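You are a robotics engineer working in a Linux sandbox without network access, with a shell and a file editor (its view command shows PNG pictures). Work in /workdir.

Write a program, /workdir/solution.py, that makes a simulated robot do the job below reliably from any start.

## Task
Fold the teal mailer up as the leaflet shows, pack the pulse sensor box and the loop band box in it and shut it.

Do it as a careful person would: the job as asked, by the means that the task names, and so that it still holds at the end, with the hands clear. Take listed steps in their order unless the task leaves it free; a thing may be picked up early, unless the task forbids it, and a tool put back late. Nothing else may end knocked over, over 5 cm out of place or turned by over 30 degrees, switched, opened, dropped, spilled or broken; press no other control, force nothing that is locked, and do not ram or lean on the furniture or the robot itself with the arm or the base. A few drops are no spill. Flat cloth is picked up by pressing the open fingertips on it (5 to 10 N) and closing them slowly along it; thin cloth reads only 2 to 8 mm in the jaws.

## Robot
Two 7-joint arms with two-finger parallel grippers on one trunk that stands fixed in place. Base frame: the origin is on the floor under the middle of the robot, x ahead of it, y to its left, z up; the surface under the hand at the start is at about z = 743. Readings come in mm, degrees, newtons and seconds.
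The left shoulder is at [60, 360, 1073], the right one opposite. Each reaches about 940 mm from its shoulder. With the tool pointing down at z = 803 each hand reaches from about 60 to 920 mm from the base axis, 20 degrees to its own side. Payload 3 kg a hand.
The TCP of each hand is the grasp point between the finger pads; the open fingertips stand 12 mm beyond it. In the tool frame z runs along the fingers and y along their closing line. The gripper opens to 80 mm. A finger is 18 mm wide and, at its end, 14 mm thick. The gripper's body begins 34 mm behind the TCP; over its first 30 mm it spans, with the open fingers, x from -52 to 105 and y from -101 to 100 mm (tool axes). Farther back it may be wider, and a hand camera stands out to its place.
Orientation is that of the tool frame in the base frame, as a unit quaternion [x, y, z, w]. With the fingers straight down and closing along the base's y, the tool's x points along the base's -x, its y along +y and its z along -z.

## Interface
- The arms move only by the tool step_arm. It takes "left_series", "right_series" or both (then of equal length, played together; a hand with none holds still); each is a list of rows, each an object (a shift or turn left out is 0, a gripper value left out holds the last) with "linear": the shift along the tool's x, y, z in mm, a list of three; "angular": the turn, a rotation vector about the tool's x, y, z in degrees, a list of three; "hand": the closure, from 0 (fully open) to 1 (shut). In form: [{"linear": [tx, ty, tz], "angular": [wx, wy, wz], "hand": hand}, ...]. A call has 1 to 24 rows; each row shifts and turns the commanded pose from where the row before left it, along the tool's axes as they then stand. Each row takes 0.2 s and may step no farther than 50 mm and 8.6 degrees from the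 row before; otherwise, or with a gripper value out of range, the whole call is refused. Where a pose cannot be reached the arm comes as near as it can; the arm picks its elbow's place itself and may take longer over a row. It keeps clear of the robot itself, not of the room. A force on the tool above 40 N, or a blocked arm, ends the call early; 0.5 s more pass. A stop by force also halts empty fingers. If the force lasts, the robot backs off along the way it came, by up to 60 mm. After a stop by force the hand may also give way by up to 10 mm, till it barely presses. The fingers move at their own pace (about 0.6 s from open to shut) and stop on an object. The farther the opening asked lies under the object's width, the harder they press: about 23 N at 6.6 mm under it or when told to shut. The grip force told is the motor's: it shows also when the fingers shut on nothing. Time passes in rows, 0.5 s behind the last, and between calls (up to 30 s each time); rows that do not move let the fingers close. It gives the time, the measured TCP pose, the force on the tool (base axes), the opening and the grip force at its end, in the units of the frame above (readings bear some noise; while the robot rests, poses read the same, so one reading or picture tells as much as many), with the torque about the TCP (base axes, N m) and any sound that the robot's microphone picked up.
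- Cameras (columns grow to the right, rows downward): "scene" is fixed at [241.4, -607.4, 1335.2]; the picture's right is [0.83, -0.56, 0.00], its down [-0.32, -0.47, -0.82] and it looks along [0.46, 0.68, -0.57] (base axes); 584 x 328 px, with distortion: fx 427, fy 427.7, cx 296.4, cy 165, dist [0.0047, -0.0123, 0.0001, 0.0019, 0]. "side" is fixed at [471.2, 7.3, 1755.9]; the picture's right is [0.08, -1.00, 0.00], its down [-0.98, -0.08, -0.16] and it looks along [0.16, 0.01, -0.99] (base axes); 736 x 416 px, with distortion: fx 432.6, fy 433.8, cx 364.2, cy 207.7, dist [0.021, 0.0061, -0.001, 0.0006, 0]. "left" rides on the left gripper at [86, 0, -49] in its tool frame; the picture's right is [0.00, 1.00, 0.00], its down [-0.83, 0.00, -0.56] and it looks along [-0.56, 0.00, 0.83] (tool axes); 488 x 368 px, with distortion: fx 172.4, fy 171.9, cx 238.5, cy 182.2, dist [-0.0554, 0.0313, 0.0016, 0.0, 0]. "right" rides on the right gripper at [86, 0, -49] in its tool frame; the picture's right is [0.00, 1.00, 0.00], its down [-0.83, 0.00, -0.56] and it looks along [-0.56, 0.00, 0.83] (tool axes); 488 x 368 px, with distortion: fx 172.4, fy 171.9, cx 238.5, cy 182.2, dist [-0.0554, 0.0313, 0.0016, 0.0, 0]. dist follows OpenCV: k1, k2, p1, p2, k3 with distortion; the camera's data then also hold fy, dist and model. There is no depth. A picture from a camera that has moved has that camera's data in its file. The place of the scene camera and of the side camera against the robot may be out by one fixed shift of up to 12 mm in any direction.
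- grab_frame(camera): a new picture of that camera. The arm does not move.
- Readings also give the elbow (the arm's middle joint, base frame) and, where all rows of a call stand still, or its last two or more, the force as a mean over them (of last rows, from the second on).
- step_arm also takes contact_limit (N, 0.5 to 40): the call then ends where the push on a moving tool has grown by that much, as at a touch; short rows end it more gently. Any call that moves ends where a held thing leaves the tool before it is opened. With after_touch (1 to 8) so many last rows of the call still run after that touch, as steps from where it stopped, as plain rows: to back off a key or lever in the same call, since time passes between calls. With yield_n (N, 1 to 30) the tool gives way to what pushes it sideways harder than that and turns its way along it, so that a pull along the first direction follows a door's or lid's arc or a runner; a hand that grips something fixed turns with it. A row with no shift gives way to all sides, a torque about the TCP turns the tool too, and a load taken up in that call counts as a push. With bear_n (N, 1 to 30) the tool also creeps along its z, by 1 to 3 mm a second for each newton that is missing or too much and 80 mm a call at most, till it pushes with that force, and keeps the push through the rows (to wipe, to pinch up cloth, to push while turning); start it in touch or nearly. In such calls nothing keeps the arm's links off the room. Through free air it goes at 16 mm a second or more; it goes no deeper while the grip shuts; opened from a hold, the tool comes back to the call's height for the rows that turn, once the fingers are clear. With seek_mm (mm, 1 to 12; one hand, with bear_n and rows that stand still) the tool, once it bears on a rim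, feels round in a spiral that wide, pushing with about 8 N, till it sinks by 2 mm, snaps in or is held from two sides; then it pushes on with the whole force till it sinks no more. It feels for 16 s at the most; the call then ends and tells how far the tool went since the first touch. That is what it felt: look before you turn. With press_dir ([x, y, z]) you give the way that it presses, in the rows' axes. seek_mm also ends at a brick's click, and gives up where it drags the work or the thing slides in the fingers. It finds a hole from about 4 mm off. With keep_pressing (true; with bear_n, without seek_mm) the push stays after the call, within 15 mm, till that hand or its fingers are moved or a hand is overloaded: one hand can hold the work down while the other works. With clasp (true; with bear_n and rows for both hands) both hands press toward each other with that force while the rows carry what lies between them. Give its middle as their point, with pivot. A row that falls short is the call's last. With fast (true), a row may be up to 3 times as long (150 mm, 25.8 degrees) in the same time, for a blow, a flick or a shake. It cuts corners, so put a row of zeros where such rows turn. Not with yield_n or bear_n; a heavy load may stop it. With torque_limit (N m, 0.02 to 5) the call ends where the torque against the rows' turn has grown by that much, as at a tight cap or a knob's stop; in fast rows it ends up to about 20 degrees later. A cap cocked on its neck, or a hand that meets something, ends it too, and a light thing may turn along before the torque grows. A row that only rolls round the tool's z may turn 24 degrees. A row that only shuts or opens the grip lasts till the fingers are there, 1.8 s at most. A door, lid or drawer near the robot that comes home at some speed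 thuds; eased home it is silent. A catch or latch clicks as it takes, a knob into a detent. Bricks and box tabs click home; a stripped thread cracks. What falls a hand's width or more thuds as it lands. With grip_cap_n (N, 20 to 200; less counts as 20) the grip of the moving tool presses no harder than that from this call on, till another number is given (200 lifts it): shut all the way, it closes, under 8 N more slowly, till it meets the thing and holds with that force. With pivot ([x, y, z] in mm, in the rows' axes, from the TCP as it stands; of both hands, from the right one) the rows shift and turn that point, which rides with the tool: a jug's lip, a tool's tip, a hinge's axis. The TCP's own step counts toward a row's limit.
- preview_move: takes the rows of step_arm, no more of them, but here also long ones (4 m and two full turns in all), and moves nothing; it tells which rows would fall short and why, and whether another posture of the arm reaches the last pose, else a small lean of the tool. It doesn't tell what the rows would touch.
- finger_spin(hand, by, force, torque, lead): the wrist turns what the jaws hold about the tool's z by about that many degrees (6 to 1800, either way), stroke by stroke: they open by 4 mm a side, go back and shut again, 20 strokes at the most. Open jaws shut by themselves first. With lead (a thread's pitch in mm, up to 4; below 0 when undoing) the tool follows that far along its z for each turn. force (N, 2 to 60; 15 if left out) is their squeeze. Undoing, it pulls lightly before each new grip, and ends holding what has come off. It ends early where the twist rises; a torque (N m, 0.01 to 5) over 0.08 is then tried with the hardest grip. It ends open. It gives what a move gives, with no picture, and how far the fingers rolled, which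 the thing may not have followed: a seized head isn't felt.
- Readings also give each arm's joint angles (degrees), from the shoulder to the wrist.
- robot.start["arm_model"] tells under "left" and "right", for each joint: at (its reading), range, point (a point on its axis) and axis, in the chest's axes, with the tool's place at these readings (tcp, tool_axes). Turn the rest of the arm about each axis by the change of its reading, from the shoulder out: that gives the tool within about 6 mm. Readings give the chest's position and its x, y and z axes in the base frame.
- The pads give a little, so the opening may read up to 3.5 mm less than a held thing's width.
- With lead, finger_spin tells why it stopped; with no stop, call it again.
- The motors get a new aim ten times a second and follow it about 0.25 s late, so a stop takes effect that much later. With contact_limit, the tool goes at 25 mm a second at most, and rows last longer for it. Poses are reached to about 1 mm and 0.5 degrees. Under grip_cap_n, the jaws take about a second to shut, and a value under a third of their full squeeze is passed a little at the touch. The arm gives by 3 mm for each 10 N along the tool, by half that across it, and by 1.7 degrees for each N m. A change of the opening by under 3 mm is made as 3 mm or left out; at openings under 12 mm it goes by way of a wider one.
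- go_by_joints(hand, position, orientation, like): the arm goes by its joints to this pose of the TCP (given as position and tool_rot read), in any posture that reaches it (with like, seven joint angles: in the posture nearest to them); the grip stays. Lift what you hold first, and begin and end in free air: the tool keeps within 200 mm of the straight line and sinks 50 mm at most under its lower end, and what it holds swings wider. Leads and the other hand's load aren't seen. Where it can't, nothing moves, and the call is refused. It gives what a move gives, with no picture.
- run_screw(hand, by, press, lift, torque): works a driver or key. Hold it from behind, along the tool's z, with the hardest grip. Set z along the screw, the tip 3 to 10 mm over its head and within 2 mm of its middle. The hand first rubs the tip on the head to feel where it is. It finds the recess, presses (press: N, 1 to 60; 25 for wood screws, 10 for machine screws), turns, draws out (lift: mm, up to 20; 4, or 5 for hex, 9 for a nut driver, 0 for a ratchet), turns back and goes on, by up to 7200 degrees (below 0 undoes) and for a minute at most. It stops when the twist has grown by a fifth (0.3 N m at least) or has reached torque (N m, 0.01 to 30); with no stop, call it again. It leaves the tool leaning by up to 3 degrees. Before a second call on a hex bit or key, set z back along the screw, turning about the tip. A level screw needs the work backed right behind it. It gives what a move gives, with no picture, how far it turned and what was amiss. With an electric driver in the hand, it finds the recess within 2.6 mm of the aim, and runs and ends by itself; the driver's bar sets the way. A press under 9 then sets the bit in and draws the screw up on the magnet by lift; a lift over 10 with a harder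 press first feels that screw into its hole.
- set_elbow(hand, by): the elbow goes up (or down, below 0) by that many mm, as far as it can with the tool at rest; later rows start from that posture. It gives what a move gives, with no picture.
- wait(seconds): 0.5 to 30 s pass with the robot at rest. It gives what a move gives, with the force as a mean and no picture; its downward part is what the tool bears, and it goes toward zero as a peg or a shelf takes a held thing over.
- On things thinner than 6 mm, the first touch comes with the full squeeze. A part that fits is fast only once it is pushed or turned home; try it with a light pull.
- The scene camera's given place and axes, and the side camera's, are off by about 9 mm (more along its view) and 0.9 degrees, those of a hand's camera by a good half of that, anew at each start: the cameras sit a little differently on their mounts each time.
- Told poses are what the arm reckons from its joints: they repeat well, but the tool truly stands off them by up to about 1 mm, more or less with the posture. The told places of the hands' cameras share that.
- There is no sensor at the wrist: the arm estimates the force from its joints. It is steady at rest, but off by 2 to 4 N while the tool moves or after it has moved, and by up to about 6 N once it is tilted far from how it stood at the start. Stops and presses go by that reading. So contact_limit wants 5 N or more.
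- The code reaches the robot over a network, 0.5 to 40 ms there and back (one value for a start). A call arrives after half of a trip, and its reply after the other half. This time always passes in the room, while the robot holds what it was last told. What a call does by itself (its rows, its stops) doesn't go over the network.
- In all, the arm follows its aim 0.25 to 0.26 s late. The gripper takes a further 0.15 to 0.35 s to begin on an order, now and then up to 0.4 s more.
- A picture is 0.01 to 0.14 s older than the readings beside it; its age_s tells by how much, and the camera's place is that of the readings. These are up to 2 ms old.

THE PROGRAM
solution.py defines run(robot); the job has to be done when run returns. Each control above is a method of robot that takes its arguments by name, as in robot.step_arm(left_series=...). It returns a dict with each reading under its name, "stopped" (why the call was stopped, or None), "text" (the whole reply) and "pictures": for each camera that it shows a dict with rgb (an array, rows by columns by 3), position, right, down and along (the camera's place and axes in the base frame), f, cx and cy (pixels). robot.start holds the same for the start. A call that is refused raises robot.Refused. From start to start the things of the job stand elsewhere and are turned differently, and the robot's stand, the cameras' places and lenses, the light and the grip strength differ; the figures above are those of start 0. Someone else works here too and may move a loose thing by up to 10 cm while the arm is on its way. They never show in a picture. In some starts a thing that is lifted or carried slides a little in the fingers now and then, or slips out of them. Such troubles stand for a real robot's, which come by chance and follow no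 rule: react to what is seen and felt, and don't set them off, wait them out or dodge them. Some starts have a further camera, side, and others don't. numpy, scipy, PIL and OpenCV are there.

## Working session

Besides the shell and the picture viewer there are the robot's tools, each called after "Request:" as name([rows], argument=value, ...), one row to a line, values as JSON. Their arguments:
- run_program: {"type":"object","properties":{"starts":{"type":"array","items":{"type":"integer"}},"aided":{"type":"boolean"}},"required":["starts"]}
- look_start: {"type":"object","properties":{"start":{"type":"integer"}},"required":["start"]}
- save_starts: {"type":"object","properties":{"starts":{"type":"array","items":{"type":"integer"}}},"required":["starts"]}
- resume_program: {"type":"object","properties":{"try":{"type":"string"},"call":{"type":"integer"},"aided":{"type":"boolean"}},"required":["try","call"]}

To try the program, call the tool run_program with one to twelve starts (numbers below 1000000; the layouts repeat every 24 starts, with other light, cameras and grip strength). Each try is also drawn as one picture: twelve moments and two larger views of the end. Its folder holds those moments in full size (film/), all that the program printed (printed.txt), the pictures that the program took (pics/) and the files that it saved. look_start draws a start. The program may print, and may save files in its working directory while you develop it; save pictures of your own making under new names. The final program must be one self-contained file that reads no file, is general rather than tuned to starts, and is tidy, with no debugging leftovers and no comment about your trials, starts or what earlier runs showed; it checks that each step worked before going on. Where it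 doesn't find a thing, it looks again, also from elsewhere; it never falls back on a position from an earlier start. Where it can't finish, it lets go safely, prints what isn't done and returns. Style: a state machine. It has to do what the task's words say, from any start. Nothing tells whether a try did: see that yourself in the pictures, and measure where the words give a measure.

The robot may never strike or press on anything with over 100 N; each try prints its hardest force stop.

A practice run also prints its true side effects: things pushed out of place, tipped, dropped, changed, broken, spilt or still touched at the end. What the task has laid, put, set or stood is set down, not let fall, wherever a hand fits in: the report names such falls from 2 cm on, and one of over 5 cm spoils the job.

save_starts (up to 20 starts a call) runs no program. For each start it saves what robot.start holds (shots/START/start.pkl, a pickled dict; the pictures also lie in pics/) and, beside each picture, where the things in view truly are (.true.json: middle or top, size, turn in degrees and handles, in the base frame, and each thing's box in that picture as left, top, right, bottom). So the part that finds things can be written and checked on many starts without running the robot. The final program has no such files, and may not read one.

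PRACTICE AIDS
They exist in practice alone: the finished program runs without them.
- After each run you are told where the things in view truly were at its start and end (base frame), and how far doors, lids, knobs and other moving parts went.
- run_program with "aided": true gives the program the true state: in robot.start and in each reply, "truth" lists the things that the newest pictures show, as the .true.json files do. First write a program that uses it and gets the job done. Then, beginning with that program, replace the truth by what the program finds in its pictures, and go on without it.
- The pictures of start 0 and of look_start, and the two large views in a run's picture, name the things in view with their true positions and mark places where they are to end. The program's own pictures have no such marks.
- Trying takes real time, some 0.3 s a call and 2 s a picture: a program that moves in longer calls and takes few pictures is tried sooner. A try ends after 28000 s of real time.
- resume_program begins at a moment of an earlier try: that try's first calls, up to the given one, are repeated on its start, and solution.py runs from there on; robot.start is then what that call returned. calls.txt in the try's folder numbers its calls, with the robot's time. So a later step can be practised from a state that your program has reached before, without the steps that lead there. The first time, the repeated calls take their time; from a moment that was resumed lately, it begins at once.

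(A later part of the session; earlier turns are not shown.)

```bash
cd /workdir && cat dev/job.py
```

```text
MIDDLE = np.array([0, 45, 0.])  # the flat blank lies within BLANK_RADIUS of this point
BLANK_RADIUS = 245
DRAG_SPOTS = [((-193, 0), (193, 0)), ((0, -87), (0, 255)), ((-120, -85), (110, 182)), ((120, -85), (-110, 182))]
HEEL = (-HALF_FINGER, 0, TIP)   # the lowest corner of a fingertip when the camera leans upward
SET_TIME = 25                   # seconds for which an over-bent crease is held
OTHER = {'left': 'right', 'right': 'left'}
SHOULDERS = {'left': np.array([60, 360]), 'right': np.array([60, -360])}
LOOKOUTS = [(700, 190, 260, 180), (600, 280, 280, 255), (640, 170, 330, 200), (700, 430, 280, 180)]
LID_PARTS = ('lid', 'tuck flap', 'left lid wing', 'right lid wing')


def both(angles):
    return {f'{hand} {name}': angle for name, angle in angles.items() for hand in HANDS}


def pad(finger, opening):
    """The lower edge of a finger's pad; finger is its side along the tool's y."""
    return 0, finger * opening / 2, TIP


def nail(finger, opening):
    """The lower edge of a finger's back."""
    return 0, finger * (opening / 2 + FINGER), TIP


class Job:
    """The states of the job. Each looks whether its goal is reached and then names the next
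    state; otherwise it works toward the goal and names itself, so that the work is checked."""

    def __init__(self, robot):
        self.robot = robot
        self.arms = Arms(robot)
        self.go, self.fly = self.arms.go, self.arms.fly
        self.room = Frame(0, 0, 740)
        self.frame = None
        self.angles = dict.fromkeys(CREASES, 0.)
        self.meant = {}     # the angles that the work since the last look should have left
        self.loose = CREASES
        self.edge = None
        self.boxes = {}
        self.mounts = {hand: np.zeros(6) for hand in HANDS}
        self.views, self.seen_at = [], None
        self.latched = set()

    # Places and postures

    def edge_x(self, y):
        return self.edge[0] + self.edge[1] * y

    def work_frame(self, depth=85, y=-70):
        """A frame that is square to the table's edge, this far behind it."""
        return Frame(self.edge_x(y) + depth, y, self.room.origin[2], -90 - np.degrees(np.arctan(self.edge[1])))

    def each(self, path, hands=HANDS, frame=None):
        """A path of the right hand, for that hand, mirrored for the left one, or both."""
        path = [path] if isinstance(path, Pose) else path
        return {hand: [pose if hand == 'right' else mirrored(frame or self.frame, pose) for pose in path]
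                for hand in hands}

    def hand_for(self, box):
        return 'left' if box.frame.origin[1] > self.frame.world(MIDDLE)[1] else 'right'

    def above(self, hand, place, w, opening=None):
        """A hand over a place on the table, leaning toward its shoulder."""
        back = SHOULDERS[hand] - place[:2]
        lean = np.interp(np.linalg.norm(back), (780, 880), (12, 25))
        return {hand: self.room.pose([*place[:2], w], tool(180, lean, heading(back)), opening=opening)}

    def rise(self, height, hands=HANDS):
        self.go({hand: self.arms.shifted(hand, [0, 0, max(0, height - self.room.local(self.arms.aim[hand].p)[2])])
                 for hand in hands})

    def beside(self, place, R, hands=HANDS):
        """Open hands at either side of the work place."""
        frame = Frame(*self.work_frame(y=np.clip(self.frame.origin[1], -170, 30)).origin, -90)
        return self.each(frame.pose(place, R, opening=WIDE), hands, frame)

    def stand_by(self, hands=HANDS):
        self.fly(self.beside([260, -40, 130], tool(-120, 20, 0), hands))

    def retreat(self):
        """Let go and get the hands clear, as far as they can, after a step has gone wrong."""
        with suppress(Trouble, self.robot.Refused):
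            self.fly({hand: self.arms.shifted(hand, opening=min(WIDE, self.arms.opening(hand) + 15)) for hand in HANDS})
            self.go({hand: self.arms.shifted(hand, -60 * self.arms.aim[hand].R[:, 2]) for hand in HANDS}, speed=60)
        with suppress(Trouble, self.robot.Refused):
            self.rise(160)

    # Seeing

    def view(self, hand):
        return View(self.robot.grab_frame(camera=hand)['pictures'][hand],
                    self.arms.pose(hand), self.arms.opening(hand), self.mounts[hand])

    def look_down(self, x, y, w, camera):
        """Pictures of the table from high above."""
        self.rise(w)
        self.fly({hand: self.room.pose([x, -side * y, w], tool(-side * camera, 28, 180 - side * camera), opening=WIDE)
                  for hand, side in SIDE.items()})
        self.arms.wait(0.5)
        return [self.view(hand) for hand in HANDS]

    def look_across(self, v=-100, w=160):
        """Pictures of the work place from its left and its right."""
        self.stand_by()
        self.fly(self.beside([215, v, w], tool(176, 72, -4)))
        self.arms.wait(0.5)
        return [self.view(hand) for hand in HANDS]

    def look(self):
        """Find the mailer and the angles of its creases anew."""
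        if self.seen_at == self.arms.reply['clock']:
            return
        for v, w in ((-100, 160), (-50, 200)):
            self.views = self.look_across(v, w)
            mailer = Mailer(self.frame, self.angles).followed(self.views, self.meant, self.loose)
            self.say(f'see {mailer.agreement(self.views):.2f}', mailer)
            if mailer.agreement(self.views) > 0.45:
                self.frame, self.angles, self.meant = mailer.frame, mailer.angles, {}
                self.seen_at = self.arms.reply['clock']
                return
        raise Trouble('the mailer cannot be made out')

    def see_box(self, name, views):
        boxes = [fit_box(view, name, self.room.origin[2]) for view in views]
        boxes = [box for box in boxes if box and box.misfit < 0.06]
        if not boxes:
            return None
        self.boxes[name] = min(boxes, key=lambda box: box.misfit)
        return self.boxes[name]

    def find_box(self, name):
        """Look for a box where it was last seen, and then all over the table."""
        if name in self.boxes:
            hand = self.hand_for(self.boxes[name])
            self.stand_by([hand])
            self.fly(self.above(hand, self.boxes[name].frame.origin, 140))
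            if self.see_box(name, [self.view(hand)]):
                return self.boxes[name]
        for lookout in LOOKOUTS:
            if self.see_box(name, self.look_down(*lookout)):
                self.fly(self.beside([260, -40, 260], tool(-90)))
                return self.boxes[name]
        raise Trouble(f'the {name} is nowhere to be seen')

    def approach_box(self, hand, name, poses):
        """Go to the poses over a box, and follow it if it has been moved meanwhile."""
        for _ in range(3):
            aimed = self.boxes[name]
            self.fly({hand: [poses(aimed, gap)[hand] for gap in (70, 25)]})
            box = self.see_box(name, [self.view(hand)])
            if box and np.linalg.norm(box.frame.origin - aimed.frame.origin) < 12:
                return box
            self.rise(150, [hand])
            if not self.see_box(name, [self.view(hand)]):
                break
        raise Trouble(f'the {name} is no longer where it was')

    def is_packed(self, name):
        inside = self.frame.world(np.mgrid[-88:89:2, -52:53:2, 20:21].T[0])
        return max(view.sample(box_colour(view, name), inside).mean() for view in self.views) > 0.03

    # Holding

    def hold_flap(self, hand, u, opening, depth):
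        """Press a flat side flap down with both fingertips."""
        def press(w):
            return self.frame.pose([u, 0, w], tool(180, 38, 0), HEEL, opening)
        self.fly(self.each([self.frame.pose([230, 0, 70], tool(180, 38, 0), HEEL, opening), press(30), press(8)], [hand]))
        self.go(self.each(press(-depth), [hand]), speed=8)

    def hold_floor(self, hand, u, twist=0):
        """Press the floor down; twisted, the hand's body also props both walls from inside."""
        def press(w, twist=0, v=0):
            return self.frame.pose([u, v, w], tool(-90 - twist), opening=WIDE)
        self.fly(self.each([press(90, v=-40), press(75), press(9), press(8, twist)], [hand]))
        self.go(self.each(press(-1.5, twist), [hand]), speed=8)

    def hold_side(self, hand):
        """Take a finished side wall between the fingers and press it on the table."""
        def clamp(w, opening):
            return self.frame.pose([95, -34, w], tool(-90, 14, -90), opening=opening)
        self.stand_by([hand])
        self.fly(self.each([clamp(85, 40), clamp(34, 40), clamp(34, 0)], [hand]))
        self.go(self.each(clamp(27, 0), [hand]), speed=10)

    def pick_box(self, hand, name):
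        """Take a box by the top of its long sides, a little toward the camera from its middle."""
        def grasp(box, gap):
            return {hand: box.frame.pose([-8, 0, box.size[2] + gap], tool(180), opening=WIDE)}
        box = self.approach_box(hand, name, grasp)
        self.go(grasp(box, 12))
        self.go(grasp(box, -4), speed=50)
        if self.arms.lag(hand)[2] > 2.5:
            raise Trouble(f'a finger came down on the {name}')
        self.go(grasp(box, -10), speed=50)
        self.arms.grip(hand, box.size[1] - 5)
        self.arms.wait(0.5)
        self.rise(box.size[2] + 20, [hand])

    def holds(self, hand):
        return self.arms.reply[hand + '_grip_force'] > 4

    def shift_box(self, hand, name, spot):
        """Press lightly on a box and slide it to a spot."""
        def over(box, gap, opening=WIDE):
            return self.above(hand, box.frame.origin, box.size[2] + gap, opening)
        box = self.approach_box(hand, name, over)
        self.fly(over(box, 25, 0))
        self.go(over(box, 8, 0))
        self.go(over(box, 0, 0), speed=8)
        self.say('on box')
        self.go(self.above(hand, spot, box.size[2]), speed=40)
        self.say('slid')
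        self.rise(140, [hand])
        self.fly({hand: self.arms.shifted(hand, opening=WIDE)})
        self.see_box(name, [self.view(hand)])

    # Getting ready

    def survey(self):
        """Find the flat blank and the boxes, and measure the table and the cameras' mounts on the blank."""
        mounts = list(self.mounts.values())
        for lookouts in (LOOKOUTS[:2], LOOKOUTS[1:]):
            for mount in mounts:
                mount[:] = 0
            views = [view for lookout in lookouts for view in self.look_down(*lookout)]
            blank = Mailer(Frame(630, -60, 740), self.angles).sought(views, 304, 176)
            blank = blank.refined(views, (8, 6, 4, 4, 3, 2, 1.5), mounts=mounts)
            if blank.agreement(views) < 0.5:
                continue
            self.frame, self.room = blank.frame, Frame(0, 0, blank.frame.origin[2])
            self.edge = table_edge(views, self.room.origin[2])
            for name in BOXES:
                self.see_box(name, views)
            self.views = self.look_across()
            blank = blank.refined(views + self.views, (4, 3, 2, 1.5, 1, 1), mounts=mounts)
            self.say(f'see {blank.agreement(views):.2f} {blank.agreement(self.views):.2f}', blank)
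            if min(blank.agreement(views), blank.agreement(self.views)) > 0.5:
                self.frame, self.room = blank.frame, Frame(0, 0, blank.frame.origin[2])
                self.arms.table, self.seen_at = self.room.origin[2], self.arms.reply['clock']
                return 'clear_space'
        raise Trouble('the flat mailer cannot be made out')

    def clear_space(self):
        """Slide the boxes aside if they lie where the blank or the hands have to go."""
        start, end = self.frame.world(MIDDLE), self.work_frame().world(MIDDLE)
        for name in BOXES:
            box = self.boxes.get(name) or self.find_box(name)
            if min(np.linalg.norm(p - box.frame.origin) for p in np.linspace(start, end, 9)) > BLANK_RADIUS + 110:
                continue
            hand = self.hand_for(box)
            side = SIDE[hand]
            y = min(max(-side * start[1], -side * end[1]) + BLANK_RADIUS + 130, 570) * -side
            spot = self.work_frame(110, y).origin
            if np.linalg.norm(spot - box.frame.origin) > 40:
                self.stand_by([hand])
                self.shift_box(hand, name, spot)
                return 'clear_space'
        return 'arrange'

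    def plan_drag(self):
        """Spots to press on and the frames to drag the blank through."""
        now, goal = self.frame, self.work_frame()
        wanted = wrap(goal.yaw - now.yaw)
        stage = goal.world(MIDDLE) + [35, 0, 0]
        plans = []
        for pair in DRAG_SPOTS[:1 if self.angles['back wall'] > 8 else None]:
            spots = sorted((np.append(spot, 0.) for spot in pair), key=lambda spot: -now.world(spot)[1])
            slant = heading(now.R @ (spots[0] - spots[1])) - 90
            turn = np.clip(slant + wanted, -42, 42) - slant
            route = [Frame(*(stage - rot([0, 0, 1], yaw) @ MIDDLE), yaw)
                     for yaw in now.yaw + np.linspace(0, turn, 2 + int(abs(turn) / 10))]
            if abs(wanted) < 15:
                route = []
            if pair is DRAG_SPOTS[0] and abs(turn - wanted) < 1:
                route.append(goal)
            inside = min(p[0] - self.edge_x(p[1]) for p in now.world(spots))
            if route:
                plans.append((abs(turn - wanted) + 3 * max(0, abs(slant) - 48) + 5 * max(0, 22 - inside)
                              + 3 * max(0, now.world(spots)[:, 0].max() - 735) - 10 * (route[-1] is goal), spots, route))
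        return min(plans, key=lambda plan: plan[0])[1:]

    def drag(self, spots, route):
        """Press on two spots of the blank and slide it through the frames of a route."""
        def poses(frames, w):
            return {hand: [self.room.pose([*frame.world(spot)[:2], w], tool(side * 115, 20, -side * 65), HEEL, 10)
                           for frame in frames] for (hand, side), spot in zip(SIDE.items(), spots)}
        self.fly(poses([self.frame], 50))
        self.fly(poses([self.frame], 9), speed=100)
        self.go(poses([self.frame], 0), speed=8)
        self.say('pressed')
        self.go(poses(route, 0), speed=40)
        self.frame = route[-1]
        self.rise(80)

    def lies_square(self, slack=1):
        goal = self.work_frame()
        u, v, _ = goal.local(self.frame.origin)
        return max(abs(u) / 30, abs(v) / 7, abs(wrap(self.frame.yaw - goal.yaw)) / 3) < slack

    def arrange(self):
        """Lay the blank square, with its front wall partly over the table's edge."""
        self.look()
        if self.lies_square():
            return 'raise_back'
        self.drag(*self.plan_drag())
        return 'arrange'

    # Front and back walls

    def behind_lid(self, angle, out=0):
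        """The right hand's outer finger under the side edge of the tuck flap."""
        place = place_on('back wall', {'back wall': angle}, (81 + out, 248, 0))
        swing = np.interp(self.frame.world(place)[0], (790, 890), (0, -24))
        return self.frame.pose(place, tool(swing - 90, 55, swing), (HALF_FINGER, -WIDE / 2, TIP - 20), WIDE)
< truncated lines 317-403 >
...place_on('back wall', {'back wall': angle}, (u, WALL_V + r, 0)),
                                   rot([1, 0, 0], -away) @ tool(-90, aside, 0), (HALF_FINGER, -WIDE / 2 - FINGER, TIP))

        self.look()
        if self.angles['back wall'] > 83:
            return 'bend_ears'
        self.meant = {'back wall': 91, **both({'back ear': -21})}
        self.hold_flap('left', 186, 72, 3)
        self.stand_by(['right'])
        start = self.angles['back wall'] - 7
        self.fly({'right': [self.behind_lid(start + 20, 110), self.behind_lid(start, 40), self.behind_lid(start)]})
        self.go({'right': [self.behind_lid(a) for a in between(start, 85, 7)]
                 + [push(a, 162) for a in np.linspace(95, 135, 6)]}, speed=100)
        self.go({'right': push(135)}, speed=50)
        self.say('slid')
        self.press_crease(push)
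        self.go({'right': [push(135), self.frame.pose([0, 150, 70], tool(-90))]}, speed=80)
        self.go({'right': self.frame.pose([270, 150, 110], tool(-90))})
        self.rise(110)
        return 'crease_back'

    # Ears

    def ears_under(self, angle):
        """The hands on whose side an ear is not yet bent this far."""
        self.look()
        return [hand for hand in HANDS if min(self.angles[hand + ear] for ear in EARS) < angle]

    def bend_ears(self):
        """Sweep the ears of one side inward, one after the other."""
        def poke(end, u, v):
            return self.frame.pose([u, end * v, 42], tool(180, 68, 0), (HALF_FINGER, -end * FINGER, TIP), 0)

        worker = self.ears_under(22)[:1]
        if not worker:
            return 'crease_ears'
        self.meant = {'front wall': 85, **{worker[0] + ear: 38 for ear in EARS}}
        helper = OTHER[worker[0]]
        self.stand_by([helper])
        self.hold_floor(helper, 5, 26)
        for end in (-1, 1):
            self.fly(self.each([poke(end, 175, 102), poke(end, 129, 102)], worker))
            self.say('beside')
            self.go(self.each([poke(end, EAR_U + 38 * cos(a), WALL_V - 38 * sin(a)) for a in range(0, 81, 20)], worker), speed=35)
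            self.go(self.each(poke(end, 175, 22), worker), speed=100)
            self.say('free')
        self.go(self.each([self.frame.pose([5, v, w], tool(-90 - twist))
                           for v, w, twist in ((0, 8, 26), (0, 9, 0), (-20, 30, 0), (-35, 100, 0))], [helper]))
        self.rise(100)
        return 'bend_ears'

    def crease_ears(self):
        """Over-bend both ears of one side, then set the walls upright again."""
        def push(u, opening, w=36):
            return self.frame.pose([u, 0, w], tool(180, 69, 0), opening=opening)

        def nudge(end, u, v):
            return self.frame.pose([u, end * v, 36], tool(180 + end * 15, 69, end * 15), pad(end, WIDE), WIDE)

        worker = self.ears_under(70)[:1]
        if not worker:
            return 'raise_sides'
        self.meant = {'front wall': 91, **{worker[0] + ear: 85 for ear in EARS}}
        self.hold_flap(OTHER[worker[0]], 186, 72, 1.5)
        self.fly(self.each([push(170, WIDE, 70), push(150, WIDE)], worker))
        self.go(self.each([push(128, WIDE), push(128, 60), push(120, 60), push(120, 44), push(95, 44)], worker), speed=40)
        self.go(self.each(push(68, 44), worker), speed=25)
        self.say('pushed')
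        self.arms.wait(SET_TIME)
        self.go(self.each([push(68, 32), push(78, 32), push(78, 18), push(110, 18)], worker), speed=25)
        self.say('back')
        for end in (-1, 1):
            self.fly(self.each([nudge(end, 122, 68), nudge(end, 86, 68)], worker))
            self.go(self.each([nudge(end, 86, 55), nudge(end, 86, 64), nudge(end, 122, 64)], worker), speed=30)
        self.go(self.each(push(170, WIDE, 70), worker))
        self.rise(70)
        return 'crease_ears'

    # Side walls

    def overhang_sides(self):
        """Push the flat side flaps by their far edges, till their front part is over the table's edge."""
        def behind(frame, v, w):
            return self.each(frame.pose([205, v, w], tool(180, 42, 0), (-HALF_FINGER, -FINGER, TIP), 0), frame=frame)
        goal = self.work_frame(12, self.frame.origin[1])
        self.fly(behind(self.frame, 62, 60))
        self.fly(behind(self.frame, 62, 6))
        self.go(behind(self.frame, 60, 0.6), speed=6)
        self.go(behind(self.frame, 50, 0.6), speed=15)
        self.go(behind(goal, 50, 0.6), speed=30)
        self.go(behind(goal, 56, 6), speed=30)
        self.frame = goal
        self.rise(60)

    def raise_sides(self):
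        """Squeeze the side flaps by their ends, carry the mailer back onto the table and bend them up."""
        def edge(angle, r, v=-35, up=0):
            return self.frame.pose([SIDE_U + r * cos(angle), v, r * sin(angle) - 6 + up], tool(-90, 12, 0), nail(1, 0), 0)

        self.look()
        if min(self.angles[hand + ' outer wall'] for hand in HANDS) > 10:
            return 'roll_sides'
        if self.frame.origin[0] - self.edge_x(self.frame.origin[1]) > 20:
            self.overhang_sides()
            return 'raise_sides'
        self.meant = both({'outer wall': 18, 'wall top': 19, 'inner wall': 5})
        self.stand_by()
        self.fly(self.each([edge(0, 140, up=70), edge(0, 140, up=18)]))
        self.go(self.each(edge(0, 139)), speed=8)
        self.go(self.each(edge(0, 125)), speed=10)
        self.say('squeezed')
        self.go(self.each([edge(3, 125), edge(7, 124.5)]), speed=8)
        self.go(self.each(edge(9, 124, 45)), speed=40)
        self.say('carried')
        self.go(self.each([edge(a, r, 45) for a, r in ((15, 123), (30, 119), (50, 117), (72, 115))]), speed=30)
        self.say('raised')
        self.go(self.each([edge(a, 121, 45) for a in (60, 45, 30)] + [edge(30, 150, 45)]), speed=100)
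        return 'raise_sides'

    def roll_sides(self):
        """Stand the outer walls up and roll the inner walls over the ears."""
        def upright(angle, out=0):
            r = END_U - SIDE_U
            return self.frame.pose([SIDE_U + 3 + r * cos(angle) + out, 0, r * sin(angle) - 14], tool(-90), nail(1, WIDE), WIDE)

        def over(angle):
            angles = {'right outer wall': 90, 'right wall top': angle / 2, 'right inner wall': angle / 2}
            return self.frame.pose(place_on('right inner wall', angles, (INNER_U + 46, 0, 0)),
                                   tool(-90, angle / 5, 0), nail(1, WIDE))

        self.look()
        if len(self.latched) == 2:
            return 'pack'
        self.meant = both({'outer wall': 90, 'wall top': 90, 'inner wall': 90})
        self.stand_by()
        self.fly(self.each([upright(45, 50), upright(22, 15)]))
        self.go(self.each([upright(a) for a in np.linspace(25, 90, 5)]), speed=70)
        self.say('=upright')
        self.go(self.each([over(25), over(50), over(75), self.astride(56, 64, 70, 22)]), speed=30)
        self.say('level')
        self.go(self.each(self.astride(56, 64, 70, 40), ['left']))
        for hand in ('right', 'left'):
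            self.latch(hand)
        return 'roll_sides'

    def astride(self, u, w, opening, lean=0):
        """The right hand over its side wall, with the inner finger's pad at this place."""
        return self.frame.pose([u, 0, w], tool(-90, lean, 0), pad(1, opening), opening)

    def note_latched(self, hand):
        """A latched side holds itself, its ears and both long walls square."""
        square = [name for name in self.loose if name not in LID_PARTS and not name.startswith(OTHER[hand])]
        self.latched.add(hand)
        self.angles.update(dict.fromkeys(square, 90))
        self.loose = [name for name in self.loose if name not in square]
        self.meant = {name: angle for name, angle in self.meant.items() if name not in square}

    def latch(self, hand):
        """Pinch an inner wall upright and press the wall down with the palm, till its tabs click into their slots."""
        def move(speed, *poses):
            self.go(self.each([self.astride(*pose) for pose in poses], [hand]), speed, turn=15)
        clicks = self.arms.clicks
        move(12, (58, 55, 46, 10), (63, 36, 38, 3), (72, 22, 28), (77, 21, 23), (83, 22, 17), (90, 23, 10), (95, 23, 0))
        for depth in (9, 6, 5):
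            self.arms.grip(hand, 0)
            self.arms.wait(1)
            self.say('pinch')
            self.arms.grip(hand, 7)
            move(8, (91.5, depth, 7))
            self.say(f"pressed {self.arms.reply[hand + '_force'][2]}")
            move(25, (91.5, 20, 7))
            if self.arms.clicks > clicks:
                self.note_latched(hand)
                break
        self.arms.grip(hand, 40)
        move(8, (75, 7, 40))
        self.say('seated')
        self.go(self.each([self.astride(75, 30, 40), self.frame.pose([95, -25, 100], tool(-90))], [hand]))
        self.stand_by([hand])

    # Packing and shutting

    def pack(self):
        """Lay the boxes side by side in the mailer."""
        self.look()
        waiting = [name for name in BOXES if not self.is_packed(name)]
        if not waiting:
            return 'fold_wings'
        name = waiting[0]
        box = self.find_box(name)
        hand = self.hand_for(box)
        side, u = SIDE[hand], BERTHS[name]
        if (np.linalg.norm(box.frame.origin[:2] - SHOULDERS[hand]) > 770
                or abs(self.frame.local(box.frame.origin)[0]) < 240):
            self.shift_box(hand, name, self.frame.world([side * 310, 10, 0]))
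            return 'pack'

        def carry(u, v, bottom):
            return self.frame.pose([u, v, bottom + box.size[2] - 10], tool(-90))

        self.pick_box(hand, name)
        for path, speed in (([carry(side * 250, -25, 18)], 200),
                            ([carry(side * 225, -25, 77), carry(u, -25, 77), carry(u, -5, 72)], 200),
                            ([carry(u, -3, max(CARD + 1, 29.5 - box.size[2]))], 60)):
            if not self.holds(hand):
                raise Trouble(f'the {name} is not in the hand')
            self.fly({hand: path}, speed)
        self.say('down')
        self.fly({hand: self.arms.shifted(hand, opening=box.size[1] + 8)})
        self.go({hand: carry(u, -15, 77)})
        return 'pack'

    def fold_wings(self):
        """Sweep a wing of the lid forward and pinch it against the lid, so that it stays square."""
        def sweep(angle, r=43):
            place = place_on('right lid wing', {**self.angles, 'right lid wing': angle}, (WING_U + r, 170, 0))
            return self.frame.pose(place, tool(180, 80, 0), nail(-1, 40), 40)

        def pinch(u, gap, opening):
            return self.frame.pose(place_on('lid', self.angles, (u, 170, -gap)), tool(180, 80, 0), pad(1, opening), opening)

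        self.look()
        worker = [hand for hand in HANDS if self.angles[hand + ' lid wing'] < 89][:1]
        if not worker:
            return 'shut_lid'
        self.meant = {worker[0] + ' lid wing': 101}
        helper = OTHER[worker[0]]
        self.hold_side(helper)
        self.fly(self.each([sweep(-8, 90), sweep(-12)], worker))
        self.go(self.each([sweep(a) for a in between(0, 90, 6)] + [pinch(57, 9, 40)], worker), speed=30)
        self.say('in')
        self.go(self.each([pinch(57, 4, 25), pinch(57, 0, 9)], worker), speed=5)
        self.say('pinched')
        self.arms.wait(SET_TIME)
        self.go(self.each([pinch(57, 5, 40), pinch(57, 8, WIDE)], worker), speed=20)
        self.go(self.each(pinch(170, 8, WIDE), worker))
        self.arms.grip(helper, 40)
        self.rise(100)
        return 'fold_wings'

    def shut_lid(self):
        """Bend the tuck flap, lead it in behind the front wall and press the lid home."""
        def hold(w):
            return self.frame.pose([94, 0, w], tool(180, 65, 0), HEEL, 64)

        def folded(tilt, tuck=0):
            return {**self.angles, 'lid': tilt + 90 - self.angles['back wall'], 'tuck flap': tuck}

        def on_tuck(tilt, tuck, reach, opening, shift=(0, 0, 0)):
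            place = place_on('tuck flap', folded(tilt, tuck), (-10, TUCK_V + reach, 0)) + shift
            return self.frame.pose(place, tool(0, max(0, tilt - 43), -90), pad(1, opening), opening)

        def on_edge(more_tilt, more_tuck, press):
            return on_tuck(tilt + more_tilt, tuck + more_tuck, END_V - TUCK_V, 64, (0, 6, -press))

        def on_lid(tilt):
            return self.frame.pose(place_on('lid', folded(tilt), (-10, TUCK_V - 35, 0)), tool(0), pad(-1, 60), 60)

        self.look()
        tilt, tuck = self.angles['lid'] + self.angles['back wall'] - 90, self.angles['tuck flap']
        if tilt > 86 and tuck > 75:
            return 'done'
        self.meant = {'lid': 91, 'tuck flap': 88}
        self.fly(self.each([hold(85), hold(69)], ['left']))
        self.go(self.each(hold(60), ['left']), speed=8)
        self.stand_by(['right'])
        self.rise(270, ['right'])
        self.fly({'right': on_edge(0, 0, -20)})
        self.go({'right': on_edge(0, 0, 3)}, speed=15)
        self.go({'right': [on_edge(8, 4, 4), on_edge(3, 35, 7)]}, speed=12)
        self.say('edge')
        self.go({'right': [on_edge(2, 55, 3), on_edge(2, 72, 1), on_edge(3, 88, 1), on_tuck(tilt + 5, 106, 48, 64)]}, speed=15)
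        self.arms.grip('right', 46)
        self.say('corner')
        self.go({'right': [on_tuck(a, 109, reach, 46) for a, reach in
                           ((18, 41), (33, 37), (43, 36), (54, 36), (63, 36), (70, 36))]}, speed=30)
        self.say('in')
        self.go({'right': [on_lid(a) for a in (73, 80, 86, 95)]}, speed=15, turn=15)
        self.say('down')
        self.arms.wait(5)
        self.rise(110)
        return 'shut_lid'


# For each state, how often it may be entered and what it is for.
STATES = {
    'survey': (2, 'finding the mailer'),
    'clear_space': (10, 'making room'),
    'arrange': (16, 'laying the blank square'),
    'raise_back': (6, 'raising the back wall'),
    'raise_front': (5, 'raising the front wall'),
    'crease_front': (4, 'standing the front wall up'),
    'crease_back': (4, 'standing the back wall up'),
    'bend_ears': (8, 'bending the ears'),
    'crease_ears': (7, 'folding the ears in'),
    'raise_sides': (8, 'raising the sides'),
    'roll_sides': (6, 'rolling the sides in'),
    'pack': (14, 'packing the boxes'),
    'fold_wings': (7, "folding the lid's wings"),
    'shut_lid': (5, 'shutting the lid'),
}


def run(robot):
    job, state, visits = Job(robot), 'survey', Counter()
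    while state != 'done':
        visits[state] += 1
        if visits[state] > STATES[state][0]:
            names = list(STATES)
            print('Not done:', '; '.join(STATES[name][1] for name in names[names.index(state):]))
            return
        try:
            state = getattr(job, state)()
        except (Trouble, robot.Refused) as trouble:
            print(f'Trouble with {STATES[state][1]}: {trouble}')
            job.retreat()
    print('The mailer is folded, packed and shut.')
```

```bash
cd /workdir && sed -n 314,406p dev/job.py
```

```text
        place = place_on('back wall', {'back wall': angle}, (81 + out, 248, 0))
        swing = np.interp(self.frame.world(place)[0], (790, 890), (0, -24))
        return self.frame.pose(place, tool(swing - 90, 55, swing), (HALF_FINGER, -WIDE / 2, TIP - 20), WIDE)

    def raise_back(self):
        """Tip the blank over the table's edge to get a finger under its far end, and lift that."""
        def seesaw(w):
            return self.frame.pose([-35, -108, w], tool(-90), HEEL, 0)

        def scoop(angle, swing):
            """The lower finger swung out about the upper one, which the tuck flap rises against."""
            p, R, _ = self.behind_lid(angle)
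            swung = R @ rot([1, 0, 0], swing)
            return Pose(p + (R - swung) @ pad(1, WIDE), swung, WIDE)

        self.look()
        if self.angles['back wall'] > 20:
            return 'raise_front'
        if not self.lies_square(2):
            return 'arrange'
        self.meant = {'back wall': 29, 'lid': 0}
        self.stand_by()
        self.fly({'left': [seesaw(60), seesaw(8)], 'right': [scoop(30, 32), scoop(12, 32)]})
        self.go({'left': seesaw(-4.5)}, speed=4)
        self.say('tilted')
        self.go({'right': [scoop(12, swing) for swing in between(32, 0, 4)]}, turn=25)
        self.go({'left': seesaw(8)}, speed=10)
        self.rise(60, ['left'])
        self.hold_floor('left', 42)
        self.say('held')
        self.go({'right': self.behind_lid(30)}, speed=40)
        self.go({'right': [self.behind_lid(a) for a in between(30, 80, 5)]}, speed=100)
        self.say('up')
        self.go({'right': [self.behind_lid(a) for a in between(80, 28, 5)] + [self.behind_lid(28, 90)]}, speed=120)
        self.rise(170)
        return 'raise_back'

    def raise_front(self):
        """Take the overhanging front wall loosely between the fingers and turn it up."""
        def fork(angle, opening, r=49):
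            return self.frame.pose([20, -WALL_V - r * cos(angle), 1.5 + r * sin(angle)],
                                   tool(0, min(60, 70 - angle), -90), (0, 0, 0), opening)

        self.look()
        if self.angles['front wall'] > 35:
            return 'crease_front'
        if not self.lies_square(2.5):
            return 'arrange'
        self.meant = {'front wall': 46}
        self.hold_flap('left', 132, 60, 1.5)
        self.stand_by(['right'])
        self.fly({'right': [self.frame.pose([60, -150, 90], tool(0, 20, -90), opening=30), fork(0, 30, 90)]})
        self.go({'right': fork(0, 30)}, speed=60)
        self.go({'right': [fork(5, 22), fork(10, 13), fork(20, 13)]}, speed=30)
        self.go({'right': [fork(a, 13) for a in between(20, 105, 8)]}, speed=100)
        self.say('turned')
        self.go({'right': [fork(a, 24) for a in between(105, 55, 4)] + [fork(60, 24, 100)]}, speed=100)
        self.rise(60)
        return 'raise_front'

    def press_crease(self, push):
        """Over-bend a wall and hold it there, so that it springs back to upright."""
        self.go({'right': [push(142), push(149)]}, speed=12)
        self.go({'right': [push(155), push(161)]}, speed=1.3)
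        self.arms.wait(SET_TIME)
        self.say('held')

    def crease_front(self):
        def push(angle):
            return self.frame.pose(place_on('front wall', {'front wall': angle}, (20, -WALL_V - 50, 0)),
                                   tool(0), nail(-1, 0), 0)

        self.look()
        if self.angles['front wall'] > 83:
            return 'crease_back'
        self.meant = {'front wall': 91, **both({'front ear': -21})}
        self.hold_flap('left', 186, 72, 3)
        self.stand_by(['right'])
        self.fly({'right': [self.frame.pose([20, -118, w], tool(0), nail(-1, 0), 0) for w in (90, 30)]})
        self.go({'right': [push(a) for a in np.linspace(50, 135, 6)]}, speed=80)
        self.press_crease(push)
        self.go({'right': [push(a) for a in between(160, 80, 4)]}, speed=100)
        self.rise(110)
        return 'crease_front'

    def crease_back(self):
        def push(angle, r=50):
            u, aside, away = (np.interp(angle, (90, 112, 135), values) for values in
                              ((72, 66, 53), (55, 55, 0), (0, 20, 20)))
            return self.frame.pose(place_on('back wall', {'back wall': angle}, (u, WALL_V + r, 0)),
                                   rot([1, 0, 0], -away) @ tool(-90, aside, 0), (HALF_FINGER, -WIDE / 2 - FINGER, TIP))

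        self.look()
```

```bash
cd /workdir && cat dev/core.py dev/model.py dev/dbg.py; cat dev/sumlog
```

```text
"""Fold the teal mailer, pack the two small boxes in it and shut it.

Lengths are in mm and angles in degrees. Most poses are given in the mailer's
frame: the origin lies on the table under the middle of its floor, u points to
its right, v toward its lid and w up.
"""
import re
from collections import Counter, namedtuple
from contextlib import suppress

import cv2
import numpy as np
from scipy.optimize import least_squares
from scipy.spatial.transform import Rotation

HANDS = ('left', 'right')
HAND = {-1: 'left', 1: 'right'}
SIDE = {'left': -1, 'right': 1}
TIP = 12.5          # fingertip beyond the TCP
FINGER = 13.5       # thickness of a fingertip
HALF_FINGER = 8.5   # half of its width
WIDE = 80.0

Pose = namedtuple('Pose', 'p R opening', defaults=[None])


class Trouble(Exception):
    """A step did not go as it should."""


def cos(degrees):
    return np.cos(np.radians(degrees))


def sin(degrees):
    return np.sin(np.radians(degrees))


def wrap(degrees, period=360):
    return (degrees + period / 2) % period - period / 2


def heading(vector):
    return np.degrees(np.arctan2(vector[1], vector[0]))


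def rot(axis, degrees):
    return cv2.Rodrigues(np.array(axis, float) * np.radians(degrees))[0]


def tool(camera, lean=0, toward=0):
    """Fingers down with the camera at a heading, then leant toward a heading."""
    down = rot([0, 0, 1], camera) @ np.diag([1., -1, -1])
    return rot([-sin(toward), cos(toward), 0], lean) @ down


def between(first, last, count):
    return np.linspace(first, last, count + 1)[1:]


def step(start, end):
    """The shift and the turn from one pose to another, in the axes of the first."""
    return (end.p - start.p) @ start.R, Rotation.from_matrix(start.R.T @ end.R).as_rotvec(degrees=True)


def blend(starts, ends, count):
    """So many even rows from one pose of each hand to another."""
    steps = {hand: step(starts[hand], end) for hand, end in ends.items()}
    return [{hand: Pose(starts[hand].p + starts[hand].R @ shift * part, starts[hand].R @ rot(twist, part),
                        ends[hand].opening) for hand, (shift, twist) in steps.items()}
            for part in between(0, 1, max(1, int(np.ceil(count - 1e-6))))]


def lowest(pose, opening):
    """The height of the lowest corner of a hand."""
    corners = [(x * HALF_FINGER, y * (opening / 2 + FINGER), TIP) for x in (-1, 1) for y in (-1, 1)]
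    corners += [(x * 21, y * 102, -40) for x in (-1, 1) for y in (-1, 1)] + [(-52, 0, -44), (95, 0, -50)]
    return pose.p[2] + min(corners @ pose.R[2])


class Frame:
    """A level frame on the table, in which poses of the hands are given."""

    def __init__(self, x, y, z, yaw=0):
        self.origin = np.array([x, y, z], float)
        self.yaw = yaw
        self.R = rot([0, 0, 1], yaw)

    def world(self, points):
        return self.origin + np.asarray(points, float) @ self.R.T

    def local(self, points):
        return (np.asarray(points, float) - self.origin) @ self.R

    def pose(self, place, R, spot=(0, 0, TIP), opening=None):
        """The pose that brings a spot of the tool to a place of this frame."""
        return Pose(self.world(np.array(place, float) - R @ spot), self.R @ R, opening)


def mirrored(frame, pose):
    """The left hand's counterpart of a pose of the right hand."""
    flip = frame.R @ np.diag([-1., 1, 1]) @ frame.R.T
    return Pose(frame.origin + flip @ (pose.p - frame.origin), flip @ pose.R @ np.diag([1., -1, 1]), pose.opening)


class Arms:
    """Moves the hands along waypoints."""

    def __init__(self, robot):
        self.robot = robot
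        self.reply = robot.start
        self.table = 755
        self.clicks = 0
        self.aim = {hand: self.pose(hand) for hand in HANDS}

    def pose(self, hand):
        R = Rotation.from_quat(self.reply[hand + '_tool_rot']).as_matrix()
        return Pose(np.array(self.reply[hand + '_position'], float), R)

    def spot(self, hand, spot=(0, 0, TIP)):
        p, R, _ = self.pose(hand)
        return p + R @ spot

    def opening(self, hand):
        return self.reply[hand + '_gripper_width']

    def lag(self, hand):
        """How far the hand is held back from where it aims."""
        return self.pose(hand).p - self.aim[hand].p

    def shifted(self, hand, shift=(0, 0, 0), opening=None):
        return Pose(self.aim[hand].p + shift, self.aim[hand].R, opening)

    def rows(self, paths, speed, turn):
        """The poses of the hands for each row along the paths; near the table they sink slowly."""
        widest = {hand: max(self.opening(hand), *(pose.opening or 0 for pose in path)) for hand, path in paths.items()}
        rows = [self.aim]
        for k in range(max(map(len, paths.values()))):
            goals = {hand: path[min(k, len(path) - 1)] for hand, path in paths.items()}
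            seconds = max(max(np.linalg.norm(step(rows[-1][hand], goal), axis=1) / (speed, turn))
                          for hand, goal in goals.items())
            for row in blend(rows[-1], goals, seconds / 0.2):
                heights = [[min(lowest(at[hand], widest[hand]), self.table + 25) for at in (rows[-1], row)] for hand in row]
                rows += blend(rows[-1], row, max(before - after for before, after in heights) / 5)
        return rows[1:]

    def go(self, paths, speed=240, turn=42):
        """Play a pose or a list of poses for each hand named."""
        rows = self.rows({hand: [path] if isinstance(path, Pose) else path
                          for hand, path in paths.items()}, speed, turn)
        jolts = 0
        while rows:
            series = {hand: [] for hand in rows[0]}
            for row in rows[:24]:
                for hand, pose in row.items():
                    shift, twist = step(self.aim[hand], pose)
                    series[hand].append({'linear': shift.tolist(), 'angular': twist.tolist()})
                    if pose.opening is not None:
                        series[hand][-1]['hand'] = float(np.clip(1 - pose.opening / WIDE, 0, 1))
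                self.aim.update(row)
            self.reply = self.robot.step_arm(**{hand + '_series': series[hand] for hand in series})
            self.clicks += str(self.reply.get('heard')).count('click')
            fault = self.reply['stopped'] or ('out of reach' in self.reply['text'] and 'out of reach')
            if not fault:
                rows = rows[24:]
                continue
            wanted, self.aim = self.aim, {hand: self.pose(hand) for hand in HANDS}
            # Card that slides out of the fingers, or jolts a hand that holds still, is no reason to stop.
            stop = re.search(r'row (\d+) \((\w+) hand\)', fault)
            jolts += 'left the tool' not in fault
            if not stop or jolts > 2 or ('left the tool' not in fault and stop[2] in paths):
                raise Trouble(f'a move ended early: {fault}')
            rows = [{**wanted, **row} for row in rows[min(int(stop[1]), len(rows)) - 1:]]
            rows[:1] = self.rows({hand: [pose] for hand, pose in rows[0].items()}, 15, turn)

    def fly(self, paths, speed=240):
        """Go through poses in free air, waiting at each for the fingers, and count on from where the hands truly are."""
        paths = {hand: [path] if isinstance(path, Pose) else path for hand, path in paths.items()}
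        openings = {hand: self.opening(hand) for hand in paths}
        padded = {hand: [] for hand in paths}
        for k in range(max(map(len, paths.values()))):
            goals = {hand: path[min(k, len(path) - 1)] for hand, path in paths.items()}
            wanted = {hand: openings[hand] if goal.opening is None else goal.opening for hand, goal in goals.items()}
            moving = any(abs(wanted[hand] - openings[hand]) > 3 for hand in paths)
            openings = wanted
            for hand, goal in goals.items():
                padded[hand] += [goal] * (5 if moving else 1)
        self.go(padded, speed)
        self.aim.update({hand: self.pose(hand) for hand in paths})

    def grip(self, hand, opening):
        self.go({hand: self.shifted(hand, opening=opening)})

    def wait(self, seconds):
        self.reply = self.robot.wait(seconds=seconds)


CARD = 3.0
WALL_V = 56.4       # creases of the front and back walls
LID_V = 117.8
TUCK_V = 227.4
END_V = 282.0
EAR_U = 95.0
WING_U = 87.0
SIDE_U = 98.2       # creases of a side flap: outer wall, wall top, inner wall
TOP_U = 159.3
INNER_U = 166.2
END_U = 225.0

BOXES = {'pulse sensor box': (80, 50, 18), 'loop band box': (90, 48, 17)}
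BERTHS = {'pulse sensor box': -35, 'loop band box': 35}     # u of their places in the mailer
EARS = (' front ear', ' back ear')

Box = namedtuple('Box', 'frame size misfit')
Panel = namedtuple('Panel', 'parent crease outward outline')


def cut_blank():
    """The flat blank; each panel follows the one that it hangs on."""
    def box(u0, u1, v0, v1):
        return [(u0, v0), (u1, v0), (u1, v1), (u0, v1)]

    def add(name, parent, crease, outward, outline, side=1):
        mirror = np.array([side, 1.])
        panels[name] = Panel(parent, np.append(crease * mirror, CARD / 2),
                             np.append(outward * mirror, 0), outline * mirror)

    panels = {}
    corner = [(81.5, TUCK_V)] + [(61.5 + 20 * cos(a), END_V - 20 + 20 * sin(a)) for a in (0, 30, 60, 90)]
    ear = np.array([(EAR_U, 59.5), (146.5, 59.5), (146.5, 99.5), (121, 114.5), (EAR_U, 114.5)])
    wing = [(WING_U, 119), (102, 125.5), (117, 137), (128.5, 151), (138, 167), (138, 202.5), (WING_U, 220)]
    inner = [(INNER_U, -53), (END_U, -51), (END_U, 51), (INNER_U, 53)]
    add('floor', None, (0, 0), (0, 0), box(-SIDE_U, SIDE_U, -WALL_V, WALL_V))
    add('front wall', 'floor', (0, -WALL_V), (0, -1), box(-EAR_U, EAR_U, -117.3, -WALL_V))
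    add('back wall', 'floor', (0, WALL_V), (0, 1), box(-EAR_U, EAR_U, WALL_V, LID_V))
    add('lid', 'back wall', (0, LID_V), (0, 1), box(-WING_U, WING_U, LID_V, TUCK_V))
    add('tuck flap', 'lid', (0, TUCK_V), (0, 1), corner + [(-u, v) for u, v in corner[::-1]])
    for side, name in HAND.items():
        add(name + ' front ear', 'front wall', (EAR_U, 0), (1, 0), ear * (1, -1), side)
        add(name + ' back ear', 'back wall', (EAR_U, 0), (1, 0), ear, side)
        add(name + ' lid wing', 'lid', (WING_U, 0), (1, 0), wing, side)
        add(name + ' outer wall', 'floor', (SIDE_U, 0), (1, 0), box(SIDE_U, TOP_U, -WALL_V, WALL_V), side)
        add(name + ' wall top', name + ' outer wall', (TOP_U, 0), (1, 0), box(TOP_U, INNER_U, -53, 53), side)
        add(name + ' inner wall', name + ' wall top', (INNER_U, 0), (1, 0), inner, side)
    return panels


PANELS = cut_blank()
CREASES = list(PANELS)[1:]


def fold(angles):
    """For each panel, the turn and shift that take it from the flat blank to its place."""
    places = {None: (np.eye(3), np.zeros(3))}
    for name, panel in PANELS.items():
        R, t = places[panel.parent]
        turn = rot([panel.outward[1], -panel.outward[0], 0], angles.get(name, 0))
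        places[name] = R @ turn, t + R @ (panel.crease - turn @ panel.crease)
    return places


def place_on(name, angles, point):
    """Where a point of the flat blank lies when the creases have these angles."""
    R, t = fold(angles)[name]
    return R @ point + t


import sys, pickle, base64, builtins, traceback, re
np.set_printoptions(suppress=True,linewidth=200)
_log=open('log.txt','w')
def print(*a): builtins.print(*a,file=_log,flush=True)
class Spy:
    def __init__(s,r): s.r=r; s.start=r.start; s.Refused=r.Refused; s.calls=0; s.T={}; s.seen={}; s.pics=[]; s.note(r.start)
    def note(s,r):
        if 'left_position' in r:
            s.last=r
            for h in HANDS:
                if r[h+'_joint angles'][3]>160 or r[h+'_elbow'][2]<1100: print('  tight',s.calls,h,np.round(r[h+'_joint angles']),r[h+'_elbow'])
        s.clock=s.calls+1; N={t['name'].replace('teal mailer ',''):t for t in r.get('truth') or []}
        if 'teal mailer' in N and not N['teal mailer']['tilt']:
            m=N['teal mailer']; f=Frame(*m['centre'],m['yaw']); L=dict(N)
            def put(n,a):
                if n not in N: N[n]={'now':a}
            for h in HANDS:
                for c,p,g in ((' front ear','front wall',-1),(' back ear','back wall',1),(' lid wing','lid',1)):
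                    if h+c in L and (p!='lid' or 'back wall' in N):
                        a=np.array(L[h+c]['axis'])@f.R*-SIDE[h]; put(p,np.degrees(np.arctan2(g*a[2],a[1]))%360-(N['back wall']['now'] if p=='lid' else 0) if abs(a[2])>.1 or a[1]<0 else 0)
                if h+' wall top' in L: q=f.local(L[h+' wall top']['pivot']); put(h+' outer wall',np.degrees(np.arctan2(q[2],abs(q[0])-SIDE_U)))
        for n in (*BOXES,'teal mailer'):
            if n in N and n in s.T:
                a,b=np.array(s.T[n]['centre']),np.array(N[n]['centre']); near=min(np.linalg.norm(np.array(s.last[h+'_position'])-c) for h in HANDS for c in (a,b))
                if np.linalg.norm(a-b)>(12 if n=='teal mailer' else 8) and near>25: print('  ~',s.calls,n,a,'->',b,'hand',round(near),'last seen',s.seen[n])
        for n,t in N.items(): s.T[n]=t; s.seen[n]=s.clock
    def __getattr__(s,n):
        def f(**k):
            r=getattr(s.r,n)(**k)
            s.calls+=1
            if n!='preview_move': s.note(r)
            if n=='grab_frame': s.pics.append((s.calls,k['camera'],r['pictures'][k['camera']],{n:{**t,'age':s.clock-(s.seen[n] or 0)} for n,t in s.T.items()},s.state,{a:b for a,b in s.last.items() if a.endswith(('_position','_tool_rot','_width'))}))
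            if n in('step_arm','wait'):
                ex=[l for l in r['text'].split('\n') if not l.startswith(('left_','right_','clock','chest','stops so')) and 'joints allow' not in l and l.strip()]
                if ex: print('  !',s.calls,' | '.join(ex)[:200])
            return r
        return f
AB={'front wall':'F','back wall':'B','lid':'L','tuck flap':'T'}
for a in HANDS:
    for b,c in (('front ear','f'),('back ear','b'),('outer wall','o'),('wall top','t'),('inner wall','i'),('lid wing','w')): AB[a+' '+b]=a[0]+c
LAG={}; ANG={}
def say(self,tag,m=None):
    if m is not None:
        T=self.robot.T; o=f'{self.robot.calls} {tag} at {m.frame.origin.round(1)} {m.frame.yaw:.1f} '
        if 'teal mailer' in T:
            t=T['teal mailer']; d=-m.frame.local(t['centre']); o+=f"err {d[0]:.1f} {d[1]:.1f} y{wrap(m.frame.yaw-t['yaw']):.1f} "+' '.join(f"{AB[n]}{m.angles[n]:.0f}/{T[n]['now']:.0f}" for n in AB if n in T and self.robot.clock-(self.robot.seen[n] or 0)<4 and abs(m.angles[n]-T[n]['now'])>4)
        return print(o,':',*(f'{AB[n]}{m.angles[n]:.0f}' for n in AB if abs(m.angles[n]-self.angles[n])>3.5 or n in self.meant))
    T=self.robot.T; A=self.arms; out=[f'{self.robot.calls} {tag}']
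    for h in HANDS:
        g=A.lag(h)@(self.frame or self.room).R
        if abs(g).max()>.7 and abs(g-LAG.get(h,0)).max()>.8: out.append(h[0]+'lag '+','.join(f'{x:.1f}' for x in g)); LAG[h]=g
        if abs(g).max()<=.7: LAG[h]=0
        if A.reply[h+'_grip_force']>1.5 and A.opening(h)>.2: out.append(f"{h[0]}grip {A.opening(h)}/{A.reply[h+'_grip_force']:.0f}N")
    if 'teal mailer' in T:
        m=T['teal mailer']; d=(self.frame or self.room).local(m['centre']); dy=wrap(m['yaw']-(self.frame or self.room).yaw)
        if abs(d[:2]).max()>1.2 or abs(dy)>.9 or m['tilt']: out.append(f"| moved {d[0]:.0f},{d[1]:.0f},{d[2]-2:.0f} y{dy:.0f} t{m['tilt']}")
        out.append('| '+' '.join(f"{AB[n]}{T[n]['now']:.0f}"+('' if self.robot.seen[n]==self.robot.clock else '?') for n in AB if n in T and abs(T[n]['now']-(0 if tag[0]=='=' else ANG.get(n,0)))>1.5))
        ANG.update({n:T[n]['now'] for n in AB if n in T and abs(T[n]['now']-ANG.get(n,0))>1.5})
    print(*out)
Job.say=say
real_run=run
class Stop(BaseException): pass
def run(robot):
    global Job
    spy=Spy(robot); count={}; skip=('robot','arms','go','fly','views','seen_at'); Real=Job
    class Job(Real):
        def __init__(s,r):
            Real.__init__(s,r); s.first=None
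            if MEM:
                m=pickle.loads(base64.b64decode(MEM)); spy.calls=m['calls']
                vars(s).update(m['job']); s.first=OPT.get('state',m['state']); s.room=Frame(*s.room); s.frame=s.frame and Frame(*s.frame); s.boxes={n:Box(Frame(*b[0]),*b[1:]) for n,b in s.boxes.items()}
                s.arms.aim={h:Pose(*p) for h,p in m['aim'].items()}; s.arms.table=s.room.origin[2]
                spy.T={**m['T'],**spy.T}; spy.seen={**{n:None for n in m['T']},**spy.seen}
    def wrapped(state):
        def f(job):
            if job.first: n,job.first=job.first,None; return n
            count[state]=count.get(state,0)+1; spy.state=state; F=lambda v:v and (*v.origin,v.yaw)
            J={**{k:v for k,v in vars(job).items() if k not in skip},'room':F(job.room),'frame':F(job.frame),'boxes':{n:(F(b[0]),*b[1:]) for n,b in job.boxes.items()}}
            pickle.dump(dict(state=state,calls=spy.calls,T=spy.T,aim={h:tuple(p) for h,p in job.arms.aim.items()},job=J),open(f'mem_{state}{count[state] if count[state]>1 else ""}.pkl','wb'))
            job.say(f"== {state} t={job.arms.reply['clock']:.0f}")
            if state==OPT.get('stop'): raise Stop
            try: return getattr(Real,state)(job)
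            except Trouble: job.say('=TROUBLE'); print('  in',' > '.join(f'{t.name}:{t.line[:60]}' for t in traceback.extract_tb(sys.exc_info()[2])[1:3] if t.name not in('go','fly')),*[np.round(job.arms.reply[h+'_joint angles']) for h in HANDS]); raise
        return f
    for n in STATES: setattr(Job,n,wrapped(n))
    try: real_run(spy)
    except Stop: pass
    except Exception: print('CRASH',traceback.format_exc()[-900:])
    pickle.dump(spy.pics,open('pics.pkl','wb'))
#!/usr/bin/env python3
"""compact summary of the newest run (or the one named)"""
import sys,glob,re,itertools,numpy as np
n=sys.argv[1] if sys.argv[1:] else sorted(glob.glob('/workdir/runs/*'))[-1].split('/')[-1][:3]
N=dict(survey=1,raise_back=2,raise_front=2,crease_front=2,crease_back=2,bend_ears=3,crease_ears=3,raise_sides=3,roll_sides=2,pack=3,fold_wings=3,shut_lid=2)
for d in sorted(glob.glob(f'/workdir/runs/{n}_*')):
    L=open(d+'/log.txt').read().split('\n'); S=[l.split()[2] for l in L if ' == ' in l]
    E=np.array([[float(x) for x in m.groups()] for l in L if (m:=re.search(r'see (\S+) .*err (\S+) (\S+) y(\S+)',l))]); A=[float(m[1]) for l in L if (m:=re.search(r'see (\S+) ',l))]
    print('#',d.split('/')[-1],*[f'{s}x{k}' for s,g in itertools.groupby(S) if (k:=len(list(g)))!=N.get(s)],f'| agree>={min(A or [0])}',f'err {E[:,1:3].mean(0).round(1)} max {abs(E[:,1:]).max(0)}' if len(E) else '')
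    for l in [l for l in L if re.search(r'Trouble|TROUBLE|CRASH|Error|Not done|is folded|^  in |! \d+ (?!heard: click|stopped in row .*left the tool)',l)][:9]: print('  ',l[:170])
```

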